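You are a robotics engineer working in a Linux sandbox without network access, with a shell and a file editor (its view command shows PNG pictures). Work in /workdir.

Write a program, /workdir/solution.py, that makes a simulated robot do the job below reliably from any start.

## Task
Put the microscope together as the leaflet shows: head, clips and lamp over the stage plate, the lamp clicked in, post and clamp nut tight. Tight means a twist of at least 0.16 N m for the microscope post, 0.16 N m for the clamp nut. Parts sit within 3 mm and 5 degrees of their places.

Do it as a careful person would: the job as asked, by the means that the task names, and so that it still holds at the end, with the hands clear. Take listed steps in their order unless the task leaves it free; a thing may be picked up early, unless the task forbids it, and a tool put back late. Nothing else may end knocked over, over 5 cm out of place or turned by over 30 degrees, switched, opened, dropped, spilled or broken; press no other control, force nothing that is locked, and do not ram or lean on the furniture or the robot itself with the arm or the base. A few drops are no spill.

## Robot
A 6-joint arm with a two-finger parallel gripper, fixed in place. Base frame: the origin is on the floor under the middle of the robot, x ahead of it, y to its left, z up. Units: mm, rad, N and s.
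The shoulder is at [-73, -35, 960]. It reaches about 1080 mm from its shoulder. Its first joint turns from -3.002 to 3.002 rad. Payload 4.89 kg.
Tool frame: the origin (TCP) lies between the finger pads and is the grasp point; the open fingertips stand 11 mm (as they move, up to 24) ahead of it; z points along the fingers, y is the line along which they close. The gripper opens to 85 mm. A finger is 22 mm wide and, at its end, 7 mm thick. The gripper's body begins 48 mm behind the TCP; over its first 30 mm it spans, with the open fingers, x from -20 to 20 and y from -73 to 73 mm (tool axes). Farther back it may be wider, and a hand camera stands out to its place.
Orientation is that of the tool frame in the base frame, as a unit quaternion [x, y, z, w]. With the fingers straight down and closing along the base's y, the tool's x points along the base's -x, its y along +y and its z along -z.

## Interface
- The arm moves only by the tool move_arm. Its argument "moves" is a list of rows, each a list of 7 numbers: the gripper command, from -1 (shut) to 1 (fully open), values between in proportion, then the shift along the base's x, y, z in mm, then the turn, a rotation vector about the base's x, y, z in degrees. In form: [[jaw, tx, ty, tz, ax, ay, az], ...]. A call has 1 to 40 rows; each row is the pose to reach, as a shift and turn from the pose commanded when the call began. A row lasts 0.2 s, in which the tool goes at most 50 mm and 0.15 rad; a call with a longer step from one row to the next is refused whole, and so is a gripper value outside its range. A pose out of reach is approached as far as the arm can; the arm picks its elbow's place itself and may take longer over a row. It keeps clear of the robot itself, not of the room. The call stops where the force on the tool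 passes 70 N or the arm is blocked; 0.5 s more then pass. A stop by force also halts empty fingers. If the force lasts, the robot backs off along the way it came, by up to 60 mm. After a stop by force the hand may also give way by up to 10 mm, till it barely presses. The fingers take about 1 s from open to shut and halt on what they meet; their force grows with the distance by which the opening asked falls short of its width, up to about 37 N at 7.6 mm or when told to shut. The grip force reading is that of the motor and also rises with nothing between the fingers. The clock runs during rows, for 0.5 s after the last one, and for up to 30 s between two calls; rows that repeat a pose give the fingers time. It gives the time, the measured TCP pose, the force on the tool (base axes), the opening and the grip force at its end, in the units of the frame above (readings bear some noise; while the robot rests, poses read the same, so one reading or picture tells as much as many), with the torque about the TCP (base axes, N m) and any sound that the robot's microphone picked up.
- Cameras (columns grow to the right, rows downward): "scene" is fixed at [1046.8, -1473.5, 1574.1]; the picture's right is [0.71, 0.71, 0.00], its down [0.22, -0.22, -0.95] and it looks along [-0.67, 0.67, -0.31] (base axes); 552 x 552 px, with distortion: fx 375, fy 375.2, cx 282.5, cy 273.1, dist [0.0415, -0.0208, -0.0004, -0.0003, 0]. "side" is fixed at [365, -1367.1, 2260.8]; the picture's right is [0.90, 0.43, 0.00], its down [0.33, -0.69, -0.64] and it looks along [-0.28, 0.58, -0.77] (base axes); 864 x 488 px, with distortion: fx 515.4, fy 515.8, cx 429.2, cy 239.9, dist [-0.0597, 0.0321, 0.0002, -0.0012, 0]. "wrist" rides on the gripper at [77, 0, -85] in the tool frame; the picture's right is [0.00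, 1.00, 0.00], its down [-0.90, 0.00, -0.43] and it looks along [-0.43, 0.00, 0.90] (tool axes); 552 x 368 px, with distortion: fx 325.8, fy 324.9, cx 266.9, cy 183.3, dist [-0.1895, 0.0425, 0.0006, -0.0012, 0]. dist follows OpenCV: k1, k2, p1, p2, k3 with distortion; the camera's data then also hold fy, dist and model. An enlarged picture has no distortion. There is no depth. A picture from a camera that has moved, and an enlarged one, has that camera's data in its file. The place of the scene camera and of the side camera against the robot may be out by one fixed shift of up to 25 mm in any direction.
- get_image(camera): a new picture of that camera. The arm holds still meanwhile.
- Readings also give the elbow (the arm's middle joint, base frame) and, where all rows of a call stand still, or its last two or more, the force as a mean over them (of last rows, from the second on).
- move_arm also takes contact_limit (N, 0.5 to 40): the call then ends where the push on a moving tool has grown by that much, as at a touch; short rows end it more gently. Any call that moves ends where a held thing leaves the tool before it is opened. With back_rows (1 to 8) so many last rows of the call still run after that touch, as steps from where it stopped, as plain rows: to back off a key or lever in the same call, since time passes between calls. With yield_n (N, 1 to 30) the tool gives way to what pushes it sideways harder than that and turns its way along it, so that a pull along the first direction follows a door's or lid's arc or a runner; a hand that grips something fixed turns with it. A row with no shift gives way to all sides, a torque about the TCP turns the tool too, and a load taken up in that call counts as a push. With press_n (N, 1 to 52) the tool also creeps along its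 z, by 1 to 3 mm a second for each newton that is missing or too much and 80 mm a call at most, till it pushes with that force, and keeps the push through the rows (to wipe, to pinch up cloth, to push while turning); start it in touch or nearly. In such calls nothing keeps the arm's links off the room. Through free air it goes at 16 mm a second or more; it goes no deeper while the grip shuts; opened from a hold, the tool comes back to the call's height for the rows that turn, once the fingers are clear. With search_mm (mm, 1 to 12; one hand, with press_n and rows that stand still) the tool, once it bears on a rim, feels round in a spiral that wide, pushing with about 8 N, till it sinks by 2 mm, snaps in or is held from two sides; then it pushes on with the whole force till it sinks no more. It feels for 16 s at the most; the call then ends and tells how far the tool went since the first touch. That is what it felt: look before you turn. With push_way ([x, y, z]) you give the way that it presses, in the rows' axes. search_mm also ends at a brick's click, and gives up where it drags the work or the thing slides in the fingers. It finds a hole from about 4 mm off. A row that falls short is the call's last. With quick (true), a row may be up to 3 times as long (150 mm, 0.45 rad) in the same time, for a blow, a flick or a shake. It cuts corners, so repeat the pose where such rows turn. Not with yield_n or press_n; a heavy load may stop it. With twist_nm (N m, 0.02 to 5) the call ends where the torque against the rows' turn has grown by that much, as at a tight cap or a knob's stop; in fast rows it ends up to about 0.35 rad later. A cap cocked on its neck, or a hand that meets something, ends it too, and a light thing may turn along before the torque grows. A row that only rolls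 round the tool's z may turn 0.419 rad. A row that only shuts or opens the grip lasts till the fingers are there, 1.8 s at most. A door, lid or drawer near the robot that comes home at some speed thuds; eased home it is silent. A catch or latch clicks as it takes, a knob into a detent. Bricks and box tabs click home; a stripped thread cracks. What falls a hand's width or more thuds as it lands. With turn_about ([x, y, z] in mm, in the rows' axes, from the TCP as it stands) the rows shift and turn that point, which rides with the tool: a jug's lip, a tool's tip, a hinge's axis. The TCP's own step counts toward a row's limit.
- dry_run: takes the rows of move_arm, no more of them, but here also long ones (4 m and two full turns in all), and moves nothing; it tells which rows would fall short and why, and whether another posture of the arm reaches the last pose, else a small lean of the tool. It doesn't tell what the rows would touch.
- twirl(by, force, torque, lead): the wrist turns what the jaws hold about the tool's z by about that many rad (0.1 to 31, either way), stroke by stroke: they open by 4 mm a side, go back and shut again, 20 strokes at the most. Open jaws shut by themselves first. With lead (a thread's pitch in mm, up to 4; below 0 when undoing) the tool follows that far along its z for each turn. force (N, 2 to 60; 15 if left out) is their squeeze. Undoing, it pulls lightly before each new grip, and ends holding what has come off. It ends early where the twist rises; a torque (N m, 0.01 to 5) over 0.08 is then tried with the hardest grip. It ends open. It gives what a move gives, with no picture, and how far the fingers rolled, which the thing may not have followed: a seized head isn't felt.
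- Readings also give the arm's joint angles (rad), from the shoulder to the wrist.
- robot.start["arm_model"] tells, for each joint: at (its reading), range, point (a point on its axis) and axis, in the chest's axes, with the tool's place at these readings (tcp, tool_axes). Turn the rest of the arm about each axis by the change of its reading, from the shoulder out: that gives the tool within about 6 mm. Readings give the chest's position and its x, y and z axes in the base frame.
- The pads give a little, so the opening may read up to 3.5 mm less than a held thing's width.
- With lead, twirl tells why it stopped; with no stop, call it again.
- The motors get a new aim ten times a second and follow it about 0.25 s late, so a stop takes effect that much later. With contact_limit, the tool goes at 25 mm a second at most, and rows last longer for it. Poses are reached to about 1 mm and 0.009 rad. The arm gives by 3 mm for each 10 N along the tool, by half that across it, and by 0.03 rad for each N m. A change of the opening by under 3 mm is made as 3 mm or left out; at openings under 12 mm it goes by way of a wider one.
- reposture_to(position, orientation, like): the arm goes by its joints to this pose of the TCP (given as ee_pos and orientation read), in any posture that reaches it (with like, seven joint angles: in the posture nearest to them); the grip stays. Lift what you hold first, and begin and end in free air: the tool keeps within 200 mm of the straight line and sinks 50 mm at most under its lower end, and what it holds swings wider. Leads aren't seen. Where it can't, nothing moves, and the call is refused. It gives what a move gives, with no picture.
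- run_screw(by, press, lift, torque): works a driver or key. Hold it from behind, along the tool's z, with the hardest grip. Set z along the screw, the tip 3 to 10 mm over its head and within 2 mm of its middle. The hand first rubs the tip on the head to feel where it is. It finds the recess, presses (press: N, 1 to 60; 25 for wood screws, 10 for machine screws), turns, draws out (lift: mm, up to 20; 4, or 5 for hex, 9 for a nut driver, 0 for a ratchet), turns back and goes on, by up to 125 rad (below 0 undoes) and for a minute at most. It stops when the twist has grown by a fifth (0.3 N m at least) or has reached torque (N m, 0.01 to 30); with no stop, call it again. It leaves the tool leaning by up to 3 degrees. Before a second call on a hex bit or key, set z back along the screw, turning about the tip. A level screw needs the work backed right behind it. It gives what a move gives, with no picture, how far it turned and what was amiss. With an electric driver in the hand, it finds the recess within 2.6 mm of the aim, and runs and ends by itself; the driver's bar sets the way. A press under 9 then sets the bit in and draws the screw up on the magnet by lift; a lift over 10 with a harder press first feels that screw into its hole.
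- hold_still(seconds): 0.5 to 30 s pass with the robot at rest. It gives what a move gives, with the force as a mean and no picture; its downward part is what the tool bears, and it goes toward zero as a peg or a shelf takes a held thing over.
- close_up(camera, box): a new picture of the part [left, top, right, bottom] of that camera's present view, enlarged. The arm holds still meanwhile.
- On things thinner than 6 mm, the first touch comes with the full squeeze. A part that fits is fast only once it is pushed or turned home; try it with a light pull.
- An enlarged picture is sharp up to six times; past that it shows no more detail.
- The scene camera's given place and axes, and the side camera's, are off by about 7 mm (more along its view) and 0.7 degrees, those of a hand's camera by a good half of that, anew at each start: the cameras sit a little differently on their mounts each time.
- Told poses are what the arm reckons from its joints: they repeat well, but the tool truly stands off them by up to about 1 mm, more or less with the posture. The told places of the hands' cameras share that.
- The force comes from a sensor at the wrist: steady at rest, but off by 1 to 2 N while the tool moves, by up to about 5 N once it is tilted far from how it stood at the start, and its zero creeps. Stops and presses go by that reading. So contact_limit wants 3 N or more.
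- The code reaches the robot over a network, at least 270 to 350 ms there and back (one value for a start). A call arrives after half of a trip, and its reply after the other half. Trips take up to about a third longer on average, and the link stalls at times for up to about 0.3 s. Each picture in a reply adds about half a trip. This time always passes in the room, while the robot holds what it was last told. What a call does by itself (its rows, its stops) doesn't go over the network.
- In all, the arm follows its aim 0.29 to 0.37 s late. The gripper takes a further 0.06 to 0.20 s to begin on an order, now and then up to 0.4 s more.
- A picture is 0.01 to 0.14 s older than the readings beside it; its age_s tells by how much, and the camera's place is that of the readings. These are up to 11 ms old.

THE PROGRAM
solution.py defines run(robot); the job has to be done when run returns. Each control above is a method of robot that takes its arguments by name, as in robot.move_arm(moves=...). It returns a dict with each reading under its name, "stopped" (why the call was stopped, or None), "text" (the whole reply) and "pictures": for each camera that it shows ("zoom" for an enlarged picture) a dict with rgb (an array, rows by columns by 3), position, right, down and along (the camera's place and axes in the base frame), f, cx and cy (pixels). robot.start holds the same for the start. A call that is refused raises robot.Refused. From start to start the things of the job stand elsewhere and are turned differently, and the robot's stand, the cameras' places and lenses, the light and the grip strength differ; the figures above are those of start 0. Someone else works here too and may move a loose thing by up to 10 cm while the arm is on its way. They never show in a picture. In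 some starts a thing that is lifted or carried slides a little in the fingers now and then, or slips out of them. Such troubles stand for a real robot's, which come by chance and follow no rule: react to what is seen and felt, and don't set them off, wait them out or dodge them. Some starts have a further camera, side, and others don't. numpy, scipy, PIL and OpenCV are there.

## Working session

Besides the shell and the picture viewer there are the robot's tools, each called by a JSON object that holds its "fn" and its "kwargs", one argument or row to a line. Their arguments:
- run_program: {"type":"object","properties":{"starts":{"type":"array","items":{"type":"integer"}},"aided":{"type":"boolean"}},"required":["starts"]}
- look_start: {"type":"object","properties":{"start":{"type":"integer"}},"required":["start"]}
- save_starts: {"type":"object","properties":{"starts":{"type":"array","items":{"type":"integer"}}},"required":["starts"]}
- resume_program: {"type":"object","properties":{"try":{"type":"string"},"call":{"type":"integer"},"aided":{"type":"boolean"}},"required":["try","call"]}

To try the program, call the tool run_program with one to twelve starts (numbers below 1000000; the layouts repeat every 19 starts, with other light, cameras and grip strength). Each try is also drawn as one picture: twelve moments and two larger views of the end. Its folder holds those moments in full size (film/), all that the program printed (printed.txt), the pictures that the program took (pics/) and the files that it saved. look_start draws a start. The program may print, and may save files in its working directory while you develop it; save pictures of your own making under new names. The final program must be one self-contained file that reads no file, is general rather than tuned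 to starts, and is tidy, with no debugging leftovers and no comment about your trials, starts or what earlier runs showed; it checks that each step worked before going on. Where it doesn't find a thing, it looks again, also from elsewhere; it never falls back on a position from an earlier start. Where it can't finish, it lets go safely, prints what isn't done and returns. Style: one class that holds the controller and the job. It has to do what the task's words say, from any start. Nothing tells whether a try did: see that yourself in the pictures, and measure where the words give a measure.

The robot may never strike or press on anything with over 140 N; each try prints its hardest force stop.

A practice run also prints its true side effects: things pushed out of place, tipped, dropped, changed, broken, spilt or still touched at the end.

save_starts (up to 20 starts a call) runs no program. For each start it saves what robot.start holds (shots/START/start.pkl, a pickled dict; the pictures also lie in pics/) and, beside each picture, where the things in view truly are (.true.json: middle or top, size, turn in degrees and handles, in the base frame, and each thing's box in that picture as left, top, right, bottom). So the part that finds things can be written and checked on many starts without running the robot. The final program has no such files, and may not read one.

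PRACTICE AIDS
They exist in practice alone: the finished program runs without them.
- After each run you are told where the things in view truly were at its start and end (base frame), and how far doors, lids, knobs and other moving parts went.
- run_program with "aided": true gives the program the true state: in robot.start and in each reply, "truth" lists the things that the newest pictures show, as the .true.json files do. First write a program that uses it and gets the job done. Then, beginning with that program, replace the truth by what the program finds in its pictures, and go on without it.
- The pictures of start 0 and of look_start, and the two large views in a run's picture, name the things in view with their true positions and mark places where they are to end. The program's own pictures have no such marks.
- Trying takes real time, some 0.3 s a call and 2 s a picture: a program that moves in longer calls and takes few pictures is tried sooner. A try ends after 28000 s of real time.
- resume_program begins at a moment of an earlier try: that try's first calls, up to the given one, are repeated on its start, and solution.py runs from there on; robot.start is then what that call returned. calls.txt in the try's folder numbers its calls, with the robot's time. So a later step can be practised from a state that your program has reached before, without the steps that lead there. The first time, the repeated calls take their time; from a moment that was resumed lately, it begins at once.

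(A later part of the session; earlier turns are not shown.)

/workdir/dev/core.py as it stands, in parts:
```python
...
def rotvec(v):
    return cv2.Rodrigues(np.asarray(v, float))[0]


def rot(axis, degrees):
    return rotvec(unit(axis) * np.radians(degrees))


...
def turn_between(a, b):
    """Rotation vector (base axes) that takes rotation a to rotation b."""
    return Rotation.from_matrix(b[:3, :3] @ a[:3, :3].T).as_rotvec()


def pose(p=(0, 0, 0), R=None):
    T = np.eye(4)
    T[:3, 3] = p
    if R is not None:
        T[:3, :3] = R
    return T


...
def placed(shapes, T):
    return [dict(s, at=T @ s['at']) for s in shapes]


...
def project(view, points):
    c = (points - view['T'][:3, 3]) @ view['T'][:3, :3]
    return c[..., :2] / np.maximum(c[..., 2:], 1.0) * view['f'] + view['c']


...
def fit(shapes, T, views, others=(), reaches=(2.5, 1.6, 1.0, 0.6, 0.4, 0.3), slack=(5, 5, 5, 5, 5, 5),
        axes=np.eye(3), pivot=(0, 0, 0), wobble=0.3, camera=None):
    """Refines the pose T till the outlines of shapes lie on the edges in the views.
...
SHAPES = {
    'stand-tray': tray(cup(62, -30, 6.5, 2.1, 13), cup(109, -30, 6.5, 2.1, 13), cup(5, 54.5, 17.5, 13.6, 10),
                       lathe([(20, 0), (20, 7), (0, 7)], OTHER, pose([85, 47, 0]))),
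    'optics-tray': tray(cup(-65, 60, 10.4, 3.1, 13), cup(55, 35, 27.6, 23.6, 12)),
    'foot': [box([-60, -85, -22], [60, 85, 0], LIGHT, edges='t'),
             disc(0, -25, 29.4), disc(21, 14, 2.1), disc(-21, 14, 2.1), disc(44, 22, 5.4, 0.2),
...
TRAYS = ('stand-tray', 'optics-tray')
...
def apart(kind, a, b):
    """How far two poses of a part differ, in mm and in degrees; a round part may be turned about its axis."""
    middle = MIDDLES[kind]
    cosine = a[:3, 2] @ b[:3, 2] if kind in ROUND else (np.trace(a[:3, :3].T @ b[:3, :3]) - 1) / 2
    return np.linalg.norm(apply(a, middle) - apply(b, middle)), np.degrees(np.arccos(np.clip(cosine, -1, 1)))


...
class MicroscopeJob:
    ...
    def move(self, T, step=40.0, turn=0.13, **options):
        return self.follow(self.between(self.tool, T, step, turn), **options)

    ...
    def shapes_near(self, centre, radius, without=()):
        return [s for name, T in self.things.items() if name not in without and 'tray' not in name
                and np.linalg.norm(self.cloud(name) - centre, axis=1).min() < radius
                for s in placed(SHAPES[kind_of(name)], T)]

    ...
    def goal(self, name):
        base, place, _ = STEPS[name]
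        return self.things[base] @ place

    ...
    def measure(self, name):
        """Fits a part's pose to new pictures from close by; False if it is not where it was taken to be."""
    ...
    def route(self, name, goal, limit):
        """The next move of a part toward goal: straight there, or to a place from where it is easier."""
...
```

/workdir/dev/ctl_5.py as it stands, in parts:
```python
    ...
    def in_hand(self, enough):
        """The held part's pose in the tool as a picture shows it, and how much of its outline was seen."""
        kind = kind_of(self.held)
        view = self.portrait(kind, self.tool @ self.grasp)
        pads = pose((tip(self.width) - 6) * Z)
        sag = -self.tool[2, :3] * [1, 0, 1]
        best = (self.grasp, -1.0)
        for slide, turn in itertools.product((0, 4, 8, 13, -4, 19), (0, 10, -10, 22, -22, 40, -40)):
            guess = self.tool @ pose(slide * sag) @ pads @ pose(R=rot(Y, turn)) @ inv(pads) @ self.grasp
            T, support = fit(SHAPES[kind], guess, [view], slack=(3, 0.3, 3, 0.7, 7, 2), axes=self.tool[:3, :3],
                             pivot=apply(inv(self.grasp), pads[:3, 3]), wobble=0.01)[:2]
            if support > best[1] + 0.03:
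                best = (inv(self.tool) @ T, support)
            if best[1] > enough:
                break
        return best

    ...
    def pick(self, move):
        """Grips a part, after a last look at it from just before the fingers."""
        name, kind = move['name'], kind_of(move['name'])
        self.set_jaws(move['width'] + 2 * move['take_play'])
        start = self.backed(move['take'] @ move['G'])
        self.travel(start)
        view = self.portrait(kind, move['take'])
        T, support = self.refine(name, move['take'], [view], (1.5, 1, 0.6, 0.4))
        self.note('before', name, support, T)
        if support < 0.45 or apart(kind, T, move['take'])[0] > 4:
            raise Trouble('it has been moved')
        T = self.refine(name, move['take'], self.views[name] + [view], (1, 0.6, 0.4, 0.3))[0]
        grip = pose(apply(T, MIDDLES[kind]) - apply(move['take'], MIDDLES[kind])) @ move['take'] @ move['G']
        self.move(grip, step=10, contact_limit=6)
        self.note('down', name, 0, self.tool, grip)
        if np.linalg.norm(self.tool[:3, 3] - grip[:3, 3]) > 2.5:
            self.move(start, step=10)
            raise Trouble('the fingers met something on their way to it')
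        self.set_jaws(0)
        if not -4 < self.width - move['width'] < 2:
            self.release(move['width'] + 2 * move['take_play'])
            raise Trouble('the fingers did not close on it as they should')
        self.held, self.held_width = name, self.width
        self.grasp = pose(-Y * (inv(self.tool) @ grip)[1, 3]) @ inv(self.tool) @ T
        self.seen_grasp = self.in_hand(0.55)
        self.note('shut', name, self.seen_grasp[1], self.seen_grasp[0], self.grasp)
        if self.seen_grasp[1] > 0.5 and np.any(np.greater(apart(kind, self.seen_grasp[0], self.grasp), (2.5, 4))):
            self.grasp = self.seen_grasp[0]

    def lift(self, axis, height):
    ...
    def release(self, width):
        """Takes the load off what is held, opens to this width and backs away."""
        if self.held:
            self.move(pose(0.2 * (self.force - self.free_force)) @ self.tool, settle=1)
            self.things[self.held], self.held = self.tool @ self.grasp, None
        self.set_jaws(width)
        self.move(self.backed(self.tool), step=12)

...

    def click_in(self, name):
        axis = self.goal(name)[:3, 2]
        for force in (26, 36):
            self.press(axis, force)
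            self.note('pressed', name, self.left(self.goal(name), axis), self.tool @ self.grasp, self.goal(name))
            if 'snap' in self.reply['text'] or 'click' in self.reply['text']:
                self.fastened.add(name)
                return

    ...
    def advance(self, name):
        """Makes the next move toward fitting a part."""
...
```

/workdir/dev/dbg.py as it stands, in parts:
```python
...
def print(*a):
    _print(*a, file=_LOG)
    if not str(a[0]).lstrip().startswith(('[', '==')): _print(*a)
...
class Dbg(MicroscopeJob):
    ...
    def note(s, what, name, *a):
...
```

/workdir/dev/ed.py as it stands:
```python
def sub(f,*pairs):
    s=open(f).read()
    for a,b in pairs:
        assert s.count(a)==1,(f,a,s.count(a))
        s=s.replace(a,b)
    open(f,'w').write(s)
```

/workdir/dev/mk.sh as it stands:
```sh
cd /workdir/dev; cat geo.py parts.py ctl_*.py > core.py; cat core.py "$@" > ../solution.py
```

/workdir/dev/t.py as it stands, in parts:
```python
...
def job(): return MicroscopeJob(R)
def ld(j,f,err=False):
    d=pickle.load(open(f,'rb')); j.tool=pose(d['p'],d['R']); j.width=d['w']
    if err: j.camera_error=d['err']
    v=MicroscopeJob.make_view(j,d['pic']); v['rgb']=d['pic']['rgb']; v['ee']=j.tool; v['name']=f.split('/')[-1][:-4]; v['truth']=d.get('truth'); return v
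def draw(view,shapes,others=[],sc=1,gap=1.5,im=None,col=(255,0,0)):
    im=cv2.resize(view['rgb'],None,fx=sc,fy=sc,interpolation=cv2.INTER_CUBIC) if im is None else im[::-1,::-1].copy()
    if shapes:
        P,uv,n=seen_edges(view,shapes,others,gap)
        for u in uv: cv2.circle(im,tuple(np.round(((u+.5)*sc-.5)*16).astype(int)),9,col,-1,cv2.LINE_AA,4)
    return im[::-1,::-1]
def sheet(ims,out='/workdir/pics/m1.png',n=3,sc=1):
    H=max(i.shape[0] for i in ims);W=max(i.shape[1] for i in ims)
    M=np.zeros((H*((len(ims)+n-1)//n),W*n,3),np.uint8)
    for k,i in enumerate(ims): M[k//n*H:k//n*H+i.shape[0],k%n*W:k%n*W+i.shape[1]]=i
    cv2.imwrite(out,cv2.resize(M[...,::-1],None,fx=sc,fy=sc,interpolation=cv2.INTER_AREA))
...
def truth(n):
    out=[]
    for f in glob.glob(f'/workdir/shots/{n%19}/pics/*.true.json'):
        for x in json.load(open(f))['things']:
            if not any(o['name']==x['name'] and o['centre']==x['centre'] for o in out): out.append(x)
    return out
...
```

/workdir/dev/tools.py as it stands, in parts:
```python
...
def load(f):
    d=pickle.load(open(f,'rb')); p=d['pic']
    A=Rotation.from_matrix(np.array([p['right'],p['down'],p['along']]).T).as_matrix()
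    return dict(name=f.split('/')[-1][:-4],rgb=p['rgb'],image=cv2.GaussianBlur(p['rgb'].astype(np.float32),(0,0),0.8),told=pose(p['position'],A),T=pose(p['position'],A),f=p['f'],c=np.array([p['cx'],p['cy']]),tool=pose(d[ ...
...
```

View /workdir/pics/m1.png

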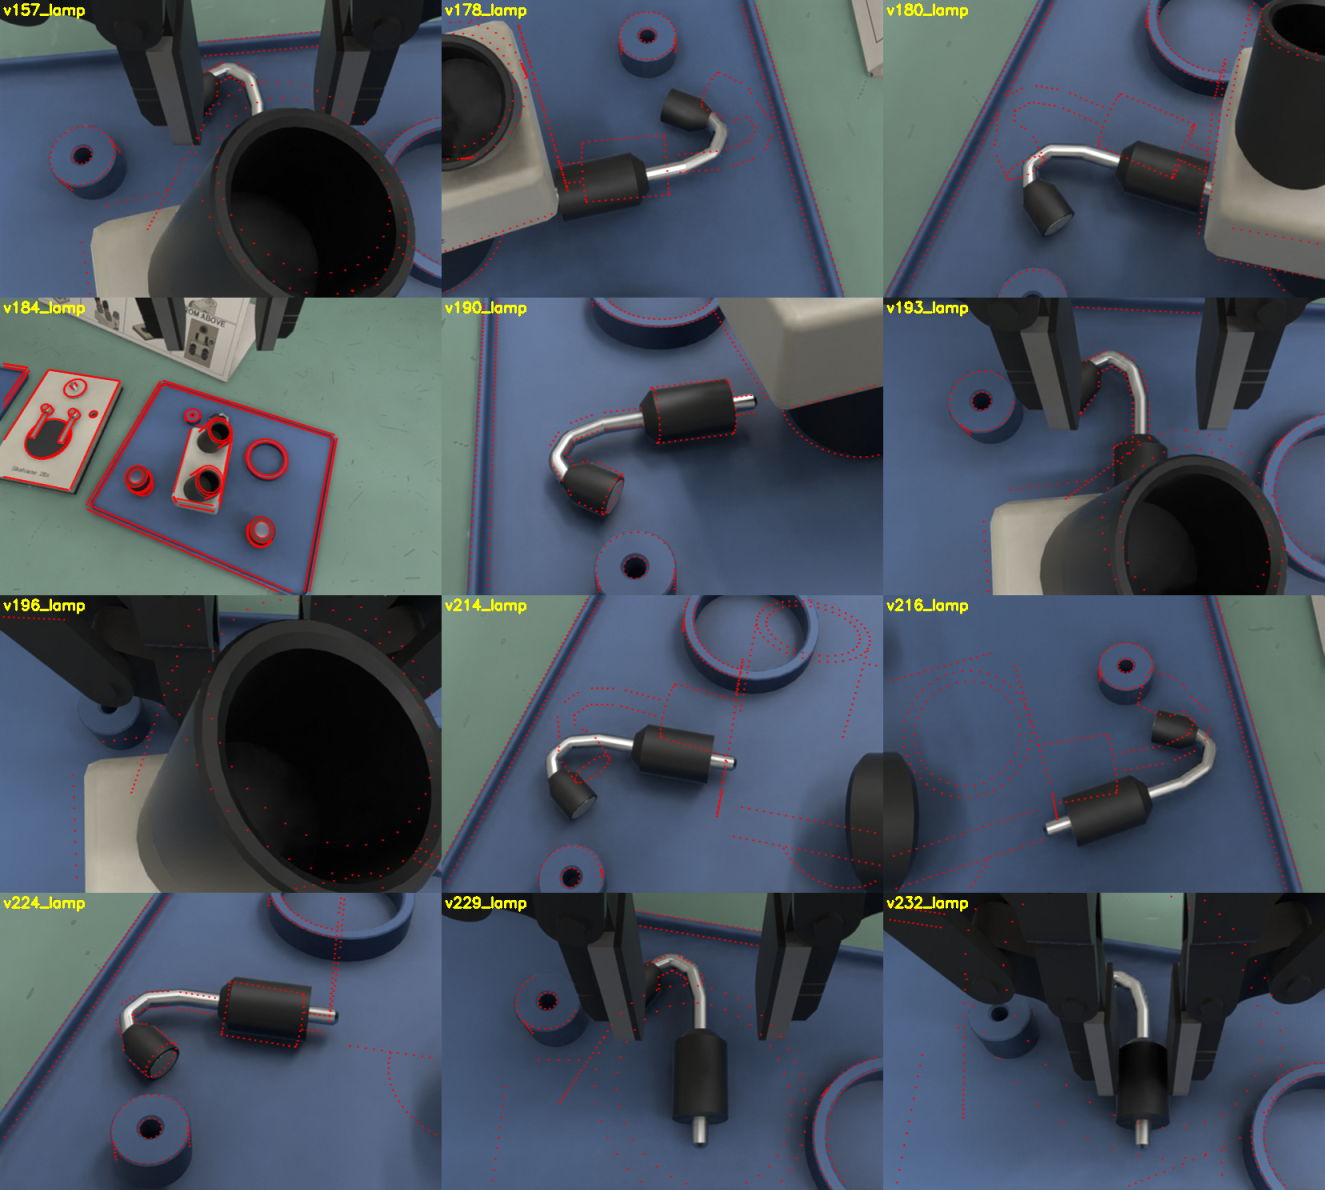

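```bash
cd /workdir/dev; cat a11.py; cat r0.py r4.py; cat > /tmp/e.py <<'E'
from ed import sub
sub('ctl_5.py',
("""        best = (self.grasp, -1.0)
        for slide""","""        others = self.shapes_near(self.tool[:3, 3], 130, [self.held])
        best = (self.grasp, -1.0)
        for slide"""),
("""fit(SHAPES[kind], guess, [view], slack=""","""fit(SHAPES[kind], guess, [view], others, slack="""),
("""        if self.seen_grasp[1] > 0.5 and np.any(np.greater(apart(kind, self.seen_grasp[0], self.grasp), (2.5, 4))):
            self.grasp = self.seen_grasp[0]
""","""        if self.seen_grasp[1] < 0.5 or np.any(np.greater(apart(kind, self.seen_grasp[0], self.grasp), (2.5, 4))):
            self.seen_grasp = (self.grasp, 0.7)
"""),
("""    def click_in(self, name):""","""    def straighten(self, goal):
        \"\"\"Turns the held part in its seat, about the upright through its origin, till it points like goal.\"\"\"
        T = self.tool @ self.grasp
        turn = pose(T[:3, 3], rotvec(Z * turn_between(T, goal)[2])) @ pose(-T[:3, 3])
        self.move(turn @ self.tool, step=1, turn=0.015)
        self.note('turned', self.held, 0, self.tool @ self.grasp, goal)

    def click_in(self, name):"""))
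E
python3 /tmp/e.py
cat > r5.py <<'E'
def run(robot):
    t = robot.start['time_s']
    if t < 400:
        j = Dbg(robot, '/workdir/runs/015_start28/s128.pkl')
        for yaw in (0, 12, 0):
            j.measure('lamp')
            m = j.route('lamp', j.goal('lamp'), 15); j.note('plan', m); j.pick(m); j.free_force = j.force
            j.straighten(j.goal('lamp') @ pose(R=rot(Z, yaw))); print('[0] torque', j.reply['wrist_torque'])
            j.release(m['width'] + 2 * m['take_play'])
        j.measure('lamp')
    else:
        j = Dbg(robot, '/workdir/runs/015_start28/s243.pkl')
        j.measure('arm')
        for k in range(2):
            m = j.route('arm', j.goal('arm'), 15); j.note('plan', m); j.pick(m); j.free_force = j.force
            j.straighten(j.goal('arm')); print('[0] torque', j.reply['wrist_torque'])
            j.release(m['width'] + 2 * m['take_play'])
            j.measure('arm'); j.measure('nut')
            j.advance('nut')
            j.measure('arm')
E
sh mk.sh dbg.py r5.py; sed -n '120,130p;240,245p' /workdir/runs/015_start28/calls.txt | cut -c1-120
```

```text
from t import *
import sys
j=job(); j.locate=lambda n:None
for n in map(int,sys.argv[1:]):
    F=setup(j,n); j.things=pickle.load(open(f'things{n}.pkl','rb')); j.done=[]
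    if n in (11,15): T=j.things['clip 2']; c=apply(T,MIDDLES['clip']); j.things['clip 2']=pose([c[0],c[1],j.floor+4],rot(Z,yaw(T)+180))@RESTS['clip'][2]
    for name,(on,at,d) in STEPS.items():
        goal=j.things[on]@at
        for k in range(4):
            if name=='plate': break
            t0=time.time()
            try: g=j.plan(name,goal)
            except Trouble as e: print(n,name,e); break
            if k or g['aim']!='goal' or g['cost']>5 or name=='lamp':
                lean=[np.degrees(np.arccos(-(P@g['G'])[2,2])) for P in (g['take'],g['put'])]
                print(n,g['name'],g['aim'],'cost %.1f lean %.0f (%.0f %.0f) w %.0f held %.1f play %s %s'%(g['cost'],g['lean'],*lean,g['width'],0.5*np.sum(g['strip']<g['depth']-.7),g['take_play'],g['put_play']),apply(inv(F),g['put'][:3,3]).round(),'%.1fs'%(time.time()-t0))
            if g['aim']=='goal': break
            j.things[g['name']]=g['put'] if g['aim']!='flip' else pose([*g['put'][:2,3],j.floor+4],rot(Z,yaw(g['put'])))@RESTS['clip'][1]
        j.things[name]=goal; j.done.append(name)


def run(robot):
    Dbg(robot).run()
def run(robot):
    j = Dbg(robot, '/workdir/runs/010_start2/s144.pkl')
    j.things['eyepiece 2'] = pose([539.3, 313.3, 743.5])
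    j.things['post'] = j.things['foot'] @ STEPS['post'][1]; j.held = None
    j.set_jaws(34); j.move(j.tool @ pose([0, 0, -60]), step=15); check(j, 'post')
    for name in ('ring', 'arm', 'nut', 'head', 'eyepiece 1', 'eyepiece 2'):
        g = step(j, name)
        left = (j.tool @ j.grasp - g['put'])[:3, 3] @ g['put'][:3, 2]
        if left > (8 if name == 'nut' else 2.5):
            j.save('stuck')
            still(j, 5, press_n=8, search_mm=3, push_way=[float(v) for v in -g['put'][:3, 2]]); j.say('search ' + rel(g['put'], j.tool @ j.grasp))
        if name == 'nut':
            for k in range(4):
                j.take(j.robot.twirl(by=31, force=20, torque=0.22, lead=1.25)); j.say('twirl ' + rel(g['put'], j.tool @ j.grasp))
                if 'twist' in j.reply['text']: break
        release(j, name, g); check(j, name)
    j.save('end')
120 280.4 s move_arm
121 283.0 s move_arm
122 284.4 s move_arm
123 286.4 s move_arm
124 288.4 s move_arm
125 292.6 s move_arm
126 293.0 s close_up
127 298.0 s move_arm
128 298.4 s close_up
129 303.9 s move_arm
130 304.2 s close_up
240 824.0 s move_arm
241 824.5 s close_up
242 829.5 s move_arm
243 829.8 s close_up
244 835.0 s move_arm
245 835.3 s close_upTraceback (most recent call last):
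  File "/tmp/e.py", line 1, in <module>
    from ed import sub
ModuleNotFoundError: No module named 'ed'
```

{"fn": "resume_program", "kwargs": {
  "try": "015_start28",
  "call": 128
}}

```text
start 28: the program crashed; ended at 318 s after 10 calls; force stops 0; side effects: ms lamp is still touched; picture: runs/016_start28/film.png
truly, at the start (base frame, mm): round stage plate middle [230.0, 859.0, 754.0], turned -45.0 degrees; stage clip middle [147.0, 809.0, 758.0], turned -45.0 degrees; stage clip middle [180.0, 776.0, 758.0], turned -45.0 degrees; stop ring middle [142.0, 882.0, 750.0], turned -45.0 degrees; focus arm middle [85.0, 947.0, 764.0], turned -45.0 degrees; microscope head middle [556.0, 550.0, 797.0], turned -52.0 degrees; eyepiece middle [400.0, 605.0, 766.0], turned -52.0 degrees; eyepiece middle [483.0, 649.0, 766.0], turned 87.0 degrees; spot lamp middle [483.0, 523.0, 752.0], turned 89.0 degrees; microscope post middle [180.0, 923.0, 811.0], turned -45.0 degrees; clamp nut middle [91.0, 833.0, 753.0], turned -45.0 degrees; microscope foot middle [322.0, 732.0, 759.0], turned -45.0 degrees
truly, at the end (base frame, mm): round stage plate middle [304.0, 714.0, 762.0], turned -60.0 degrees; stage clip middle [333.0, 714.0, 763.0], turned -45.0 degrees; stage clip middle [303.0, 743.0, 763.0], turned -45.0 degrees; stop ring middle [142.0, 882.0, 750.0], turned -45.0 degrees; focus arm middle [85.0, 947.0, 764.0], turned -45.0 degrees; microscope head middle [556.0, 550.0, 797.0], turned -52.0 degrees; eyepiece middle [400.0, 605.0, 766.0], turned -52.0 degrees; eyepiece middle [483.0, 649.0, 766.0], turned 87.0 degrees; spot lamp middle [358.0, 716.0, 788.0], turned -48.0 degrees; microscope post middle [180.0, 923.0, 811.0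], turned -45.0 degrees; clamp nut middle [91.0, 833.0, 753.0], turned -45.0 degrees; microscope foot middle [322.0, 732.0, 759.0], turned -45.0 degrees; blue parts tray middle [496.0, 572.0, 748.0], turned -52.0 degrees; microscope leaflet middle [479.0, 957.0, 873.0], turned -49.0 degrees; blue parts tray middle [138.0, 887.0, 748.0], turned -45.0 degrees; screen press bed middle [453.0, 863.0, 459.0], turned -45.0 degrees
Traceback (most recent call last):
  File "solution.py", line 1412, in run
    j.straighten(j.goal('lamp') @ pose(R=rot(Z, yaw))); print('[0] torque', j.reply['wrist_torque'])
    ^^^^^^^^^^^^
AttributeError: 'Dbg' object has no attribute 'straighten'
```

{"fn": "resume_program", "kwargs": {
  "try": "015_start28",
  "call": 243
}}

```text
start 28: the program crashed; ended at 855 s after 10 calls; force stops 0; side effects: ms arm is still touched; picture: runs/017_start28/film.png
truly, at the start (base frame, mm): round stage plate middle [230.0, 859.0, 754.0], turned -45.0 degrees; stage clip middle [147.0, 809.0, 758.0], turned -45.0 degrees; stage clip middle [180.0, 776.0, 758.0], turned -45.0 degrees; stop ring middle [142.0, 882.0, 750.0], turned -45.0 degrees; focus arm middle [85.0, 947.0, 764.0], turned -45.0 degrees; microscope head middle [556.0, 550.0, 797.0], turned -52.0 degrees; eyepiece middle [400.0, 605.0, 766.0], turned -52.0 degrees; eyepiece middle [483.0, 649.0, 766.0], turned 87.0 degrees; spot lamp middle [483.0, 523.0, 752.0], turned 89.0 degrees; microscope post middle [180.0, 923.0, 811.0], turned -45.0 degrees; clamp nut middle [91.0, 833.0, 753.0], turned -45.0 degrees; microscope foot middle [322.0, 732.0, 759.0], turned -45.0 degrees
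truly, at the end (base frame, mm): round stage plate middle [304.0, 714.0, 762.0], turned -60.0 degrees; stage clip middle [333.0, 714.0, 763.0], turned -45.0 degrees; stage clip middle [303.0, 743.0, 763.0], turned -45.0 degrees; stop ring middle [363.0, 773.0, 842.0], turned -67.0 degrees; focus arm middle [328.0, 741.0, 868.0], turned -47.0 degrees; microscope head middle [556.0, 550.0, 797.0], turned -52.0 degrees; eyepiece middle [400.0, 605.0, 766.0], turned -52.0 degrees; eyepiece middle [483.0, 649.0, 766.0], turned 87.0 degrees; spot lamp middle [358.0, 716.0, 788.0], turned -48.0 degrees; microscope post middle [363.0, 773.0, 833.0], turned -59.0 degrees; clamp nut middle [363.0, 773.0, 897.0], turned 42.0 degrees; microscope foot middle [322.0, 732.0, 759.0], turned -45.0 degrees; microscope leaflet middle [479.0, 957.0, 873.0], turned -49.0 degrees; blue parts tray middle [496.0, 572.0, 748.0], turned -52.0 degrees; blue parts tray middle [138.0, 887.0, 748.0], turned -45.0 degrees
Traceback (most recent call last):
  File "solution.py", line 1420, in run
    j.straighten(j.goal('arm')); print('[0] torque', j.reply['wrist_torque'])
    ^^^^^^^^^^^^
AttributeError: 'Dbg' object has no attribute 'straighten'
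```

```bash
cd /workdir/dev; cp ed.py /tmp/; python3 /tmp/e.py && sh mk.sh dbg.py r5.py && grep -c "def straighten" ../solution.py
```

```text
1
```

{"fn": "resume_program", "kwargs": {
  "try": "015_start28",
  "call": 128
}}

```text
start 28: the program crashed; ended at 373 s after 35 calls; force stops 0; side effects: none; picture: runs/018_start28/film.png
truly, at the start (base frame, mm): round stage plate middle [230.0, 859.0, 754.0], turned -45.0 degrees; stage clip middle [147.0, 809.0, 758.0], turned -45.0 degrees; stage clip middle [180.0, 776.0, 758.0], turned -45.0 degrees; stop ring middle [142.0, 882.0, 750.0], turned -45.0 degrees; focus arm middle [85.0, 947.0, 764.0], turned -45.0 degrees; microscope head middle [556.0, 550.0, 797.0], turned -52.0 degrees; eyepiece middle [400.0, 605.0, 766.0], turned -52.0 degrees; eyepiece middle [483.0, 649.0, 766.0], turned 87.0 degrees; spot lamp middle [483.0, 523.0, 752.0], turned 89.0 degrees; microscope post middle [180.0, 923.0, 811.0], turned -45.0 degrees; clamp nut middle [91.0, 833.0, 753.0], turned -45.0 degrees; microscope foot middle [322.0, 732.0, 759.0], turned -45.0 degrees
truly, at the end (base frame, mm): round stage plate middle [304.0, 714.0, 762.0], turned -60.0 degrees; stage clip middle [333.0, 714.0, 763.0], turned -45.0 degrees; stage clip middle [303.0, 743.0, 763.0], turned -45.0 degrees; stop ring middle [142.0, 882.0, 750.0], turned -45.0 degrees; focus arm middle [85.0, 947.0, 764.0], turned -45.0 degrees; microscope head middle [556.0, 550.0, 797.0], turned -52.0 degrees; eyepiece middle [400.0, 605.0, 766.0], turned -52.0 degrees; eyepiece middle [483.0, 649.0, 766.0], turned 87.0 degrees; spot lamp middle [358.0, 716.0, 788.0], turned -48.0 degrees; microscope post middle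 [180.0, 923.0, 811.0], turned -45.0 degrees; clamp nut middle [91.0, 833.0, 753.0], turned -45.0 degrees; microscope foot middle [322.0, 732.0, 759.0], turned -45.0 degrees; blue parts tray middle [496.0, 572.0, 748.0], turned -52.0 degrees; microscope leaflet middle [479.0, 957.0, 873.0], turned -49.0 degrees; blue parts tray middle [138.0, 887.0, 748.0], turned -45.0 degrees; screen press bed middle [453.0, 863.0, 459.0], turned -45.0 degrees
Traceback (most recent call last):
  File "solution.py", line 1419, in run
    m = j.route('lamp', j.goal('lamp'), 15); j.note('plan', m); j.pick(m); j.free_force = j.force
                                                                ~~~~~~^^^
  File "solution.py", line 1159, in pick
    raise Trouble('it has been moved')
<run_path>.Trouble: it has been moved
```

{"fn": "resume_program", "kwargs": {
  "try": "015_start28",
  "call": 243
}}

```text
start 28: the program crashed; ended at 927 s after 38 calls; force stops 0; side effects: none; picture: runs/019_start28/film.png
truly, at the start (base frame, mm): round stage plate middle [230.0, 859.0, 754.0], turned -45.0 degrees; stage clip middle [147.0, 809.0, 758.0], turned -45.0 degrees; stage clip middle [180.0, 776.0, 758.0], turned -45.0 degrees; stop ring middle [142.0, 882.0, 750.0], turned -45.0 degrees; focus arm middle [85.0, 947.0, 764.0], turned -45.0 degrees; microscope head middle [556.0, 550.0, 797.0], turned -52.0 degrees; eyepiece middle [400.0, 605.0, 766.0], turned -52.0 degrees; eyepiece middle [483.0, 649.0, 766.0], turned 87.0 degrees; spot lamp middle [483.0, 523.0, 752.0], turned 89.0 degrees; microscope post middle [180.0, 923.0, 811.0], turned -45.0 degrees; clamp nut middle [91.0, 833.0, 753.0], turned -45.0 degrees; microscope foot middle [322.0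, 732.0, 759.0], turned -45.0 degrees
truly, at the end (base frame, mm): round stage plate middle [304.0, 714.0, 762.0], turned -60.0 degrees; stage clip middle [333.0, 714.0, 763.0], turned -45.0 degrees; stage clip middle [303.0, 743.0, 763.0], turned -45.0 degrees; stop ring middle [363.0, 773.0, 842.0], turned -69.0 degrees; focus arm middle [327.0, 742.0, 868.0], turned -49.0 degrees; microscope head middle [556.0, 550.0, 797.0], turned -52.0 degrees; eyepiece middle [400.0, 605.0, 766.0], turned -52.0 degrees; eyepiece middle [483.0, 649.0, 766.0], turned 87.0 degrees; spot lamp middle [358.0, 716.0, 788.0], turned -48.0 degrees; microscope post middle [363.0, 773.0, 833.0], turned -62.0 degrees; clamp nut middle [363.0, 773.0, 897.0], turned 40.0 degrees; microscope foot middle [322.0, 732.0, 759.0], turned -45.0 degrees; microscope leaflet middle [479.0, 957.0, 873.0], turned -49.0 degrees; blue parts tray middle [496.0, 572.0, 748.0], turned -52.0 degrees; blue parts tray middle [138.0, 887.0, 748.0], turned -45.0 degrees
Traceback (most recent call last):
  File "solution.py", line 1427, in run
    m = j.route('arm', j.goal('arm'), 15); j.note('plan', m); j.pick(m); j.free_force = j.force
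                                                              ~~~~~~^^^
  File "solution.py", line 1159, in pick
    raise Trouble('it has been moved')
<run_path>.Trouble: it has been moved
```

```bash
cd /workdir/dev; for r in 018 019; do grep -v "\] \(before\|down\|shut\) " ../runs/${r}_start28/log.txt | cut -c1-160; done
```

```text
[132] measure lamp 0.84 GOAL [-0.4  0.1 -0.6] [-0.4 -0.1 -2.6]
[132] plan lamp goal cost 1.3 lean (0 1) w 18 held 22.0 play 6 6
[139] turned lamp 0.00 [-0.2  0.3 -0.5] [-0.3 -0.1 -0.7] F=[1.4 0.9 3.6]
[0] torque [-0.07, 0.2, -0.33]
[146] measure lamp 0.81 GOAL [-0.3  0.2 -0.6] [-0.3 -0.1 -2.5]
[146] plan lamp goal cost 1.3 lean (0 1) w 18 held 22.0 play 6 6
[153] turned lamp 0.00 [-0.2  0.6 -0.7] [-0.3  0.2 -1. ] F=[0.4 0.2 1.8]
[0] torque [0.04, 0.02, -0.41]
[160] measure lamp 0.55 GOAL [-0.3 -0.  -0.5] [-0.6  0.2 14.8]
[160] plan lamp goal cost 1.7 lean (15 16) w 18 held 20.0 play 6 6
[247] measure arm 0.68 GOAL [ 0.7  1.2 -0. ] [ 0.   0.2 -2.5]
[247] plan arm goal cost 1.8 lean (1 1) w 67 held 11.5 play 6 6
[254] turned arm 0.00 [ 1.   1.1 -0.5] [-0.4  0.6 -0.4] F=[1.  3.5 0.7]
[0] torque [-0.14, 0.18, -0.18]
[261] measure arm 0.71 GOAL [ 0.6  1.  -0.7] [-0.3  0.5 -0.2]
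[265] measure nut 0.86 GOAL [ 0.6  1.  -0.9] [-0.1  0.  -0.7]
[265] plan nut goal cost 1.5 lean (1 1) w 30 held 13.0 play 6 6
   [272] w=44.8 F=[1.9 0.7 0.6] fingers rolled: 0.0 | strokes: 2 | stopped: the twist at the wrist rose to the torque asked for
[272] twirl nut -0.83 [-0.9 -0.8 -0.2] [ 0.2 -0.1  2.6] F=[1.9 0.7 0.6]
[278] measure arm 0.31 GOAL [0.6 0.4 1.6] [-0.4  0.4 -0.5]
[278] plan arm goal cost 1.8 lean (0 1) w 67 held 11.5 play 6 6
```

```bash
cd /workdir/dev; cat > r5.py <<'E'
def run(robot):
    j = Dbg(robot, '/workdir/runs/015_start28/s170.pkl')
    j.measure('post')
    m = j.route('post', j.goal('post'), 15); j.note('plan', m); j.pick(m); j.free_force = j.force
    T0 = j.tool; t0 = np.array(j.reply['wrist_torque'])
    for a in [2,4,6,8,10,12,15,18,21,25,30,35,40,50,60,70,80]:
        j.move(T0 @ pose(R=rot(Z, a)), turn=0.02)
        print('[0] a', a, np.degrees(turn_between(T0, j.tool)), np.round(np.array(j.reply['wrist_torque']) - t0, 3).tolist())
        if 'crack' in j.reply['text']: break
    j.release(32)
E
sh mk.sh dbg.py r5.py
```

```text
(no output)
```

{"fn": "resume_program", "kwargs": {
  "try": "015_start28",
  "call": 170
}}

```text
start 28: the program ran to its end; ended at 556 s after 30 calls; force stops 0; side effects: none; picture: runs/020_start28/film.png
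truly, at the start (base frame, mm): round stage plate middle [230.0, 859.0, 754.0], turned -45.0 degrees; stage clip middle [147.0, 809.0, 758.0], turned -45.0 degrees; stage clip middle [180.0, 776.0, 758.0], turned -45.0 degrees; stop ring middle [142.0, 882.0, 750.0], turned -45.0 degrees; focus arm middle [85.0, 947.0, 764.0], turned -45.0 degrees; microscope head middle [556.0, 550.0, 797.0], turned -52.0 degrees; eyepiece middle [400.0, 605.0, 766.0], turned -52.0 degrees; eyepiece middle [483.0, 649.0, 766.0], turned 87.0 degrees; spot lamp middle [483.0, 523.0, 752.0], turned 89.0 degrees; microscope post middle [180.0, 923.0, 811.0], turned -45.0 degrees; clamp nut middle [91.0, 833.0, 753.0], turned -45.0 degrees; microscope foot middle [322.0, 732.0, 759.0], turned -45.0 degrees
truly, at the end (base frame, mm): round stage plate middle [304.0, 714.0, 762.0], turned -61.0 degrees; stage clip middle [333.0, 714.0, 763.0], turned -45.0 degrees; stage clip middle [304.0, 743.0, 763.0], turned -46.0 degrees; stop ring middle [142.0, 882.0, 750.0], turned -45.0 degrees; focus arm middle [85.0, 947.0, 764.0], turned -45.0 degrees; microscope head middle [556.0, 550.0, 797.0], turned -52.0 degrees; eyepiece middle [400.0, 605.0, 766.0], turned -52.0 degrees; eyepiece middle [483.0, 649.0, 766.0], turned 87.0 degrees; spot lamp middle [358.0, 716.0, 788.0], turned -48.0 degrees; microscope post middle [363.0, 773.0, 833.0], turned -68.0 degrees; clamp nut middle [91.0, 833.0, 753.0], turned -45.0 degrees; microscope foot middle [322.0, 732.0, 759.0], turned -45.0 degrees; microscope leaflet middle [479.0, 957.0, 873.0], turned -49.0 degrees; blue parts tray middle [496.0, 572.0, 748.0], turned -52.0 degrees; blue parts tray middle [138.0, 887.0, 748.0], turned -45.0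 degrees
```

```bash
cd /workdir/dev; for r in 020; do grep -v "\] \(before\|down\|shut\) " ../runs/${r}_start28/log.txt | cut -c1-160; done
```

```text
[174] measure post 0.80 GOAL [-0.2  0.1 -1.3] [-0.3  0.3  3.4]
[174] plan post goal cost 0.9 lean (0 1) w 20 held 31.5 play 6 6
[0] a 2 [ 0.   0.  -1.6] [-0.01, 0.05, 0.28]
[0] a 4 [ 0.   0.  -3.8] [-0.04, 0.13, 0.3]
[0] a 6 [ 0.   0.  -5.8] [-0.13, 0.16, 0.3]
[0] a 8 [ 0.   0.  -8.3] [-0.09, -0.01, 0.3]
[0] a 10 [ 0.   0.  -9.8] [-0.06, 0.06, 0.3]
[0] a 12 [  0.1   0.1 -12.1] [-0.16, 0.02, 0.34]
[0] a 15 [  0.2  -0.  -15. ] [-0.16, 0.07, 0.31]
[0] a 18 [  0.2  -0.  -18.2] [-0.09, 0.02, 0.24]
[0] a 21 [ -0.1   0.2 -20.7] [-0.13, 0.07, 0.31]
[0] a 25 [  0.1   0.1 -24.9] [-0.11, 0.09, 0.46]
[0] a 30 [  0.2  -0.  -30.2] [-0.13, 0.06, 0.37]
[0] a 35 [  0.2   0.1 -34.9] [-0.07, 0.04, 0.34]
[0] a 40 [  0.1   0.  -40.2] [-0.19, 0.04, 0.27]
[0] a 50 [  0.    0.1 -49.5] [-0.15, 0.07, 0.51]
[0] a 60 [  0.1   0.1 -60.3] [0.0, -0.02, 0.29]
[0] a 70 [  0.2   0.2 -70.2] [-0.14, 0.13, 0.35]
[0] a 80 [  0.4   0.4 -79.6] [-0.22, 0.16, 0.35]
```

```bash
cd /workdir/dev; cat a8.py; cat > a20.py <<'E'
from t import *
import sys
j=job()
ims=[]
for run,ids in (('015_start35',None),('015_start1',None),('015_start28',None),('015_start19',None)):
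    fs=sorted(glob.glob(f'/workdir/runs/{run}/v*.pkl'))
    S=pickle.load(open(sorted(glob.glob(f'/workdir/runs/{run}/s0*.pkl'))[0],'rb'))
    fs=[f for f in fs if '_' not in f.split('/')[-1]][-6:]
    vs=[ld(j,f,True) for f in fs]
    n=int(run.split('start')[1])
    for k in TRAYS:
        T=S['things'][k]
        v3=min((vs[:3],vs[3:]),key=lambda w:np.linalg.norm(np.mean([project(v,T[:3,3])-[276,184] for v in w],axis=0)))
        U,s=fit(SHAPES[k],T,v3,reaches=(6,4,3,2,1.2,1),slack=(5,5,.01,.01,.01,2))[:2]
        V,s2=fit(SHAPES[k][-4:],T,v3,reaches=(6,4,3,2,1.2,1),slack=(5,5,.01,.01,.01,2))[:2]
        tr=min((x for x in truth(n) if 'tray' in x['name']),key=lambda x:np.linalg.norm(np.array(x['centre'][:2])-T[:2,3]))
        print(run,k,T[:2,3],round(yaw(T),1),'| all',U[:2,3],round(yaw(U),1),round(s,2),'| rim',V[:2,3],round(yaw(V),1),round(s2,2),'| true',tr['centre'],tr.get('turn'),[ (a,b) for a,b in tr.items() if 'turn' in a or 'yaw' in a])
E
python3 a20.py
```

```text
from t import *
import sys
j=job(); ims=[]
for n in map(int,sys.argv[1:]):
    F=setup(j,n)
    areas=[]
    for tag,c,k in (('L',-245,'stand-tray'),('R',235,'optics-tray')):
        vs=views(j,n,tag); T=[T for T in j.blue_patches(vs[0]) if np.linalg.norm(T[:3,3]-apply(F,[c,0,0]))<100][0]
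        if T[:3,0]@F[:3,0]<0: T=T@pose(R=rot(Z,180))
        j.things[k]=fit(SHAPES[k],T,vs,reaches=(5,3,1.5,1),slack=(9,9,.3,.01,.01,3))[0]; areas.append((vs,j.things[k],(300,230)))
    out=[]; t0=time.time()
    for name in PARTS:
        j.log=[]
        T,s=j.recognise(name,areas)
        if T is None: out.append(name+' none'); continue
        j.things[name]=T
        rival=max([c*e for _,c,e,U in j.log if not np.all(np.less(apart(kind_of(name),T,U),(4,20)))]+[0])
        out.append('%s %.2f/%.2f z%.0f t%.0f'%(name[:4],s,rival,T[2,3],np.degrees(np.arccos(T[2,2]))))
    print(n,' | '.join(out),'%.0fs'%(time.time()-t0))
    pickle.dump(j.things,open(f'things{n}.pkl','wb'))
    sh=[s for k,T in j.things.items() for s in placed(SHAPES[kind_of(k)],T)]
    ims+=[lab(draw(a[0][0],sh,gap=3),n) for a in areas]
sheet(ims,n=2 if len(ims)<5 else 4,sc=0.85)
015_start35 stand-tray [579.46 581.71] -89.7 | all [577.3  582.47] -89.8 0.47 | rim [577.29 582.46] -89.8 0.49 | true [575.0, 580.0, 748.0] None [('yaw', -90.0)]
015_start35 optics-tray [575.34 102.  ] -99.6 | all [575.65 101.95] -99.6 0.61 | rim [575.61 101.93] -99.6 0.64 | true [575.0, 102.0, 748.0] None [('yaw', -100.0)]Traceback (most recent call last):
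  File "/workdir/dev/a20.py", line 16, in <module>
    tr=min((x for x in truth(n) if 'tray' in x['name']),key=lambda x:np.linalg.norm(np.array(x['centre'][:2])-T[:2,3]))
ValueError: min() iterable argument is empty
```

```bash
cd /workdir/dev; cat > a20.py <<'E'
from t import *
j=job()
for n in (16,0,9,11): print([(x['centre'],x['size'],x['yaw']) for x in truth(n) if 'tray' in x['name']])
run='015_start35'
fs=[f for f in sorted(glob.glob(f'/workdir/runs/{run}/v*.pkl')) if '_' not in f.split('/')[-1]][-6:]
vs=[ld(j,f,True) for f in fs]
T=pose([575,580,744],rot(Z,-90))
v3=min((vs[:3],vs[3:]),key=lambda w:np.linalg.norm(np.mean([project(v,T[:3,3])-[276,184] for v in w],axis=0)))
v3+=[ld(j,glob.glob(f'/workdir/runs/{run}/v139*')[0],True)]
sheet([draw(v,placed(SHAPES['stand-tray'],T),sc=1.6,gap=3) for v in v3],n=2)
E
python3 a20.py
```

```text
[([575.0, 102.0, 748.0], [280.0, 210.0, 17.0], -100.0), ([575.0, 580.0, 748.0], [280.0, 210.0, 17.0], -90.0)]
[]
[([496.0, 572.0, 748.0], [280.0, 210.0, 17.0], -52.0)]
[([67.0, 817.0, 748.0], [280.0, 210.0, 17.0], -45.0), ([411.0, 495.0, 748.0], [280.0, 210.0, 17.0], -48.0)]
```

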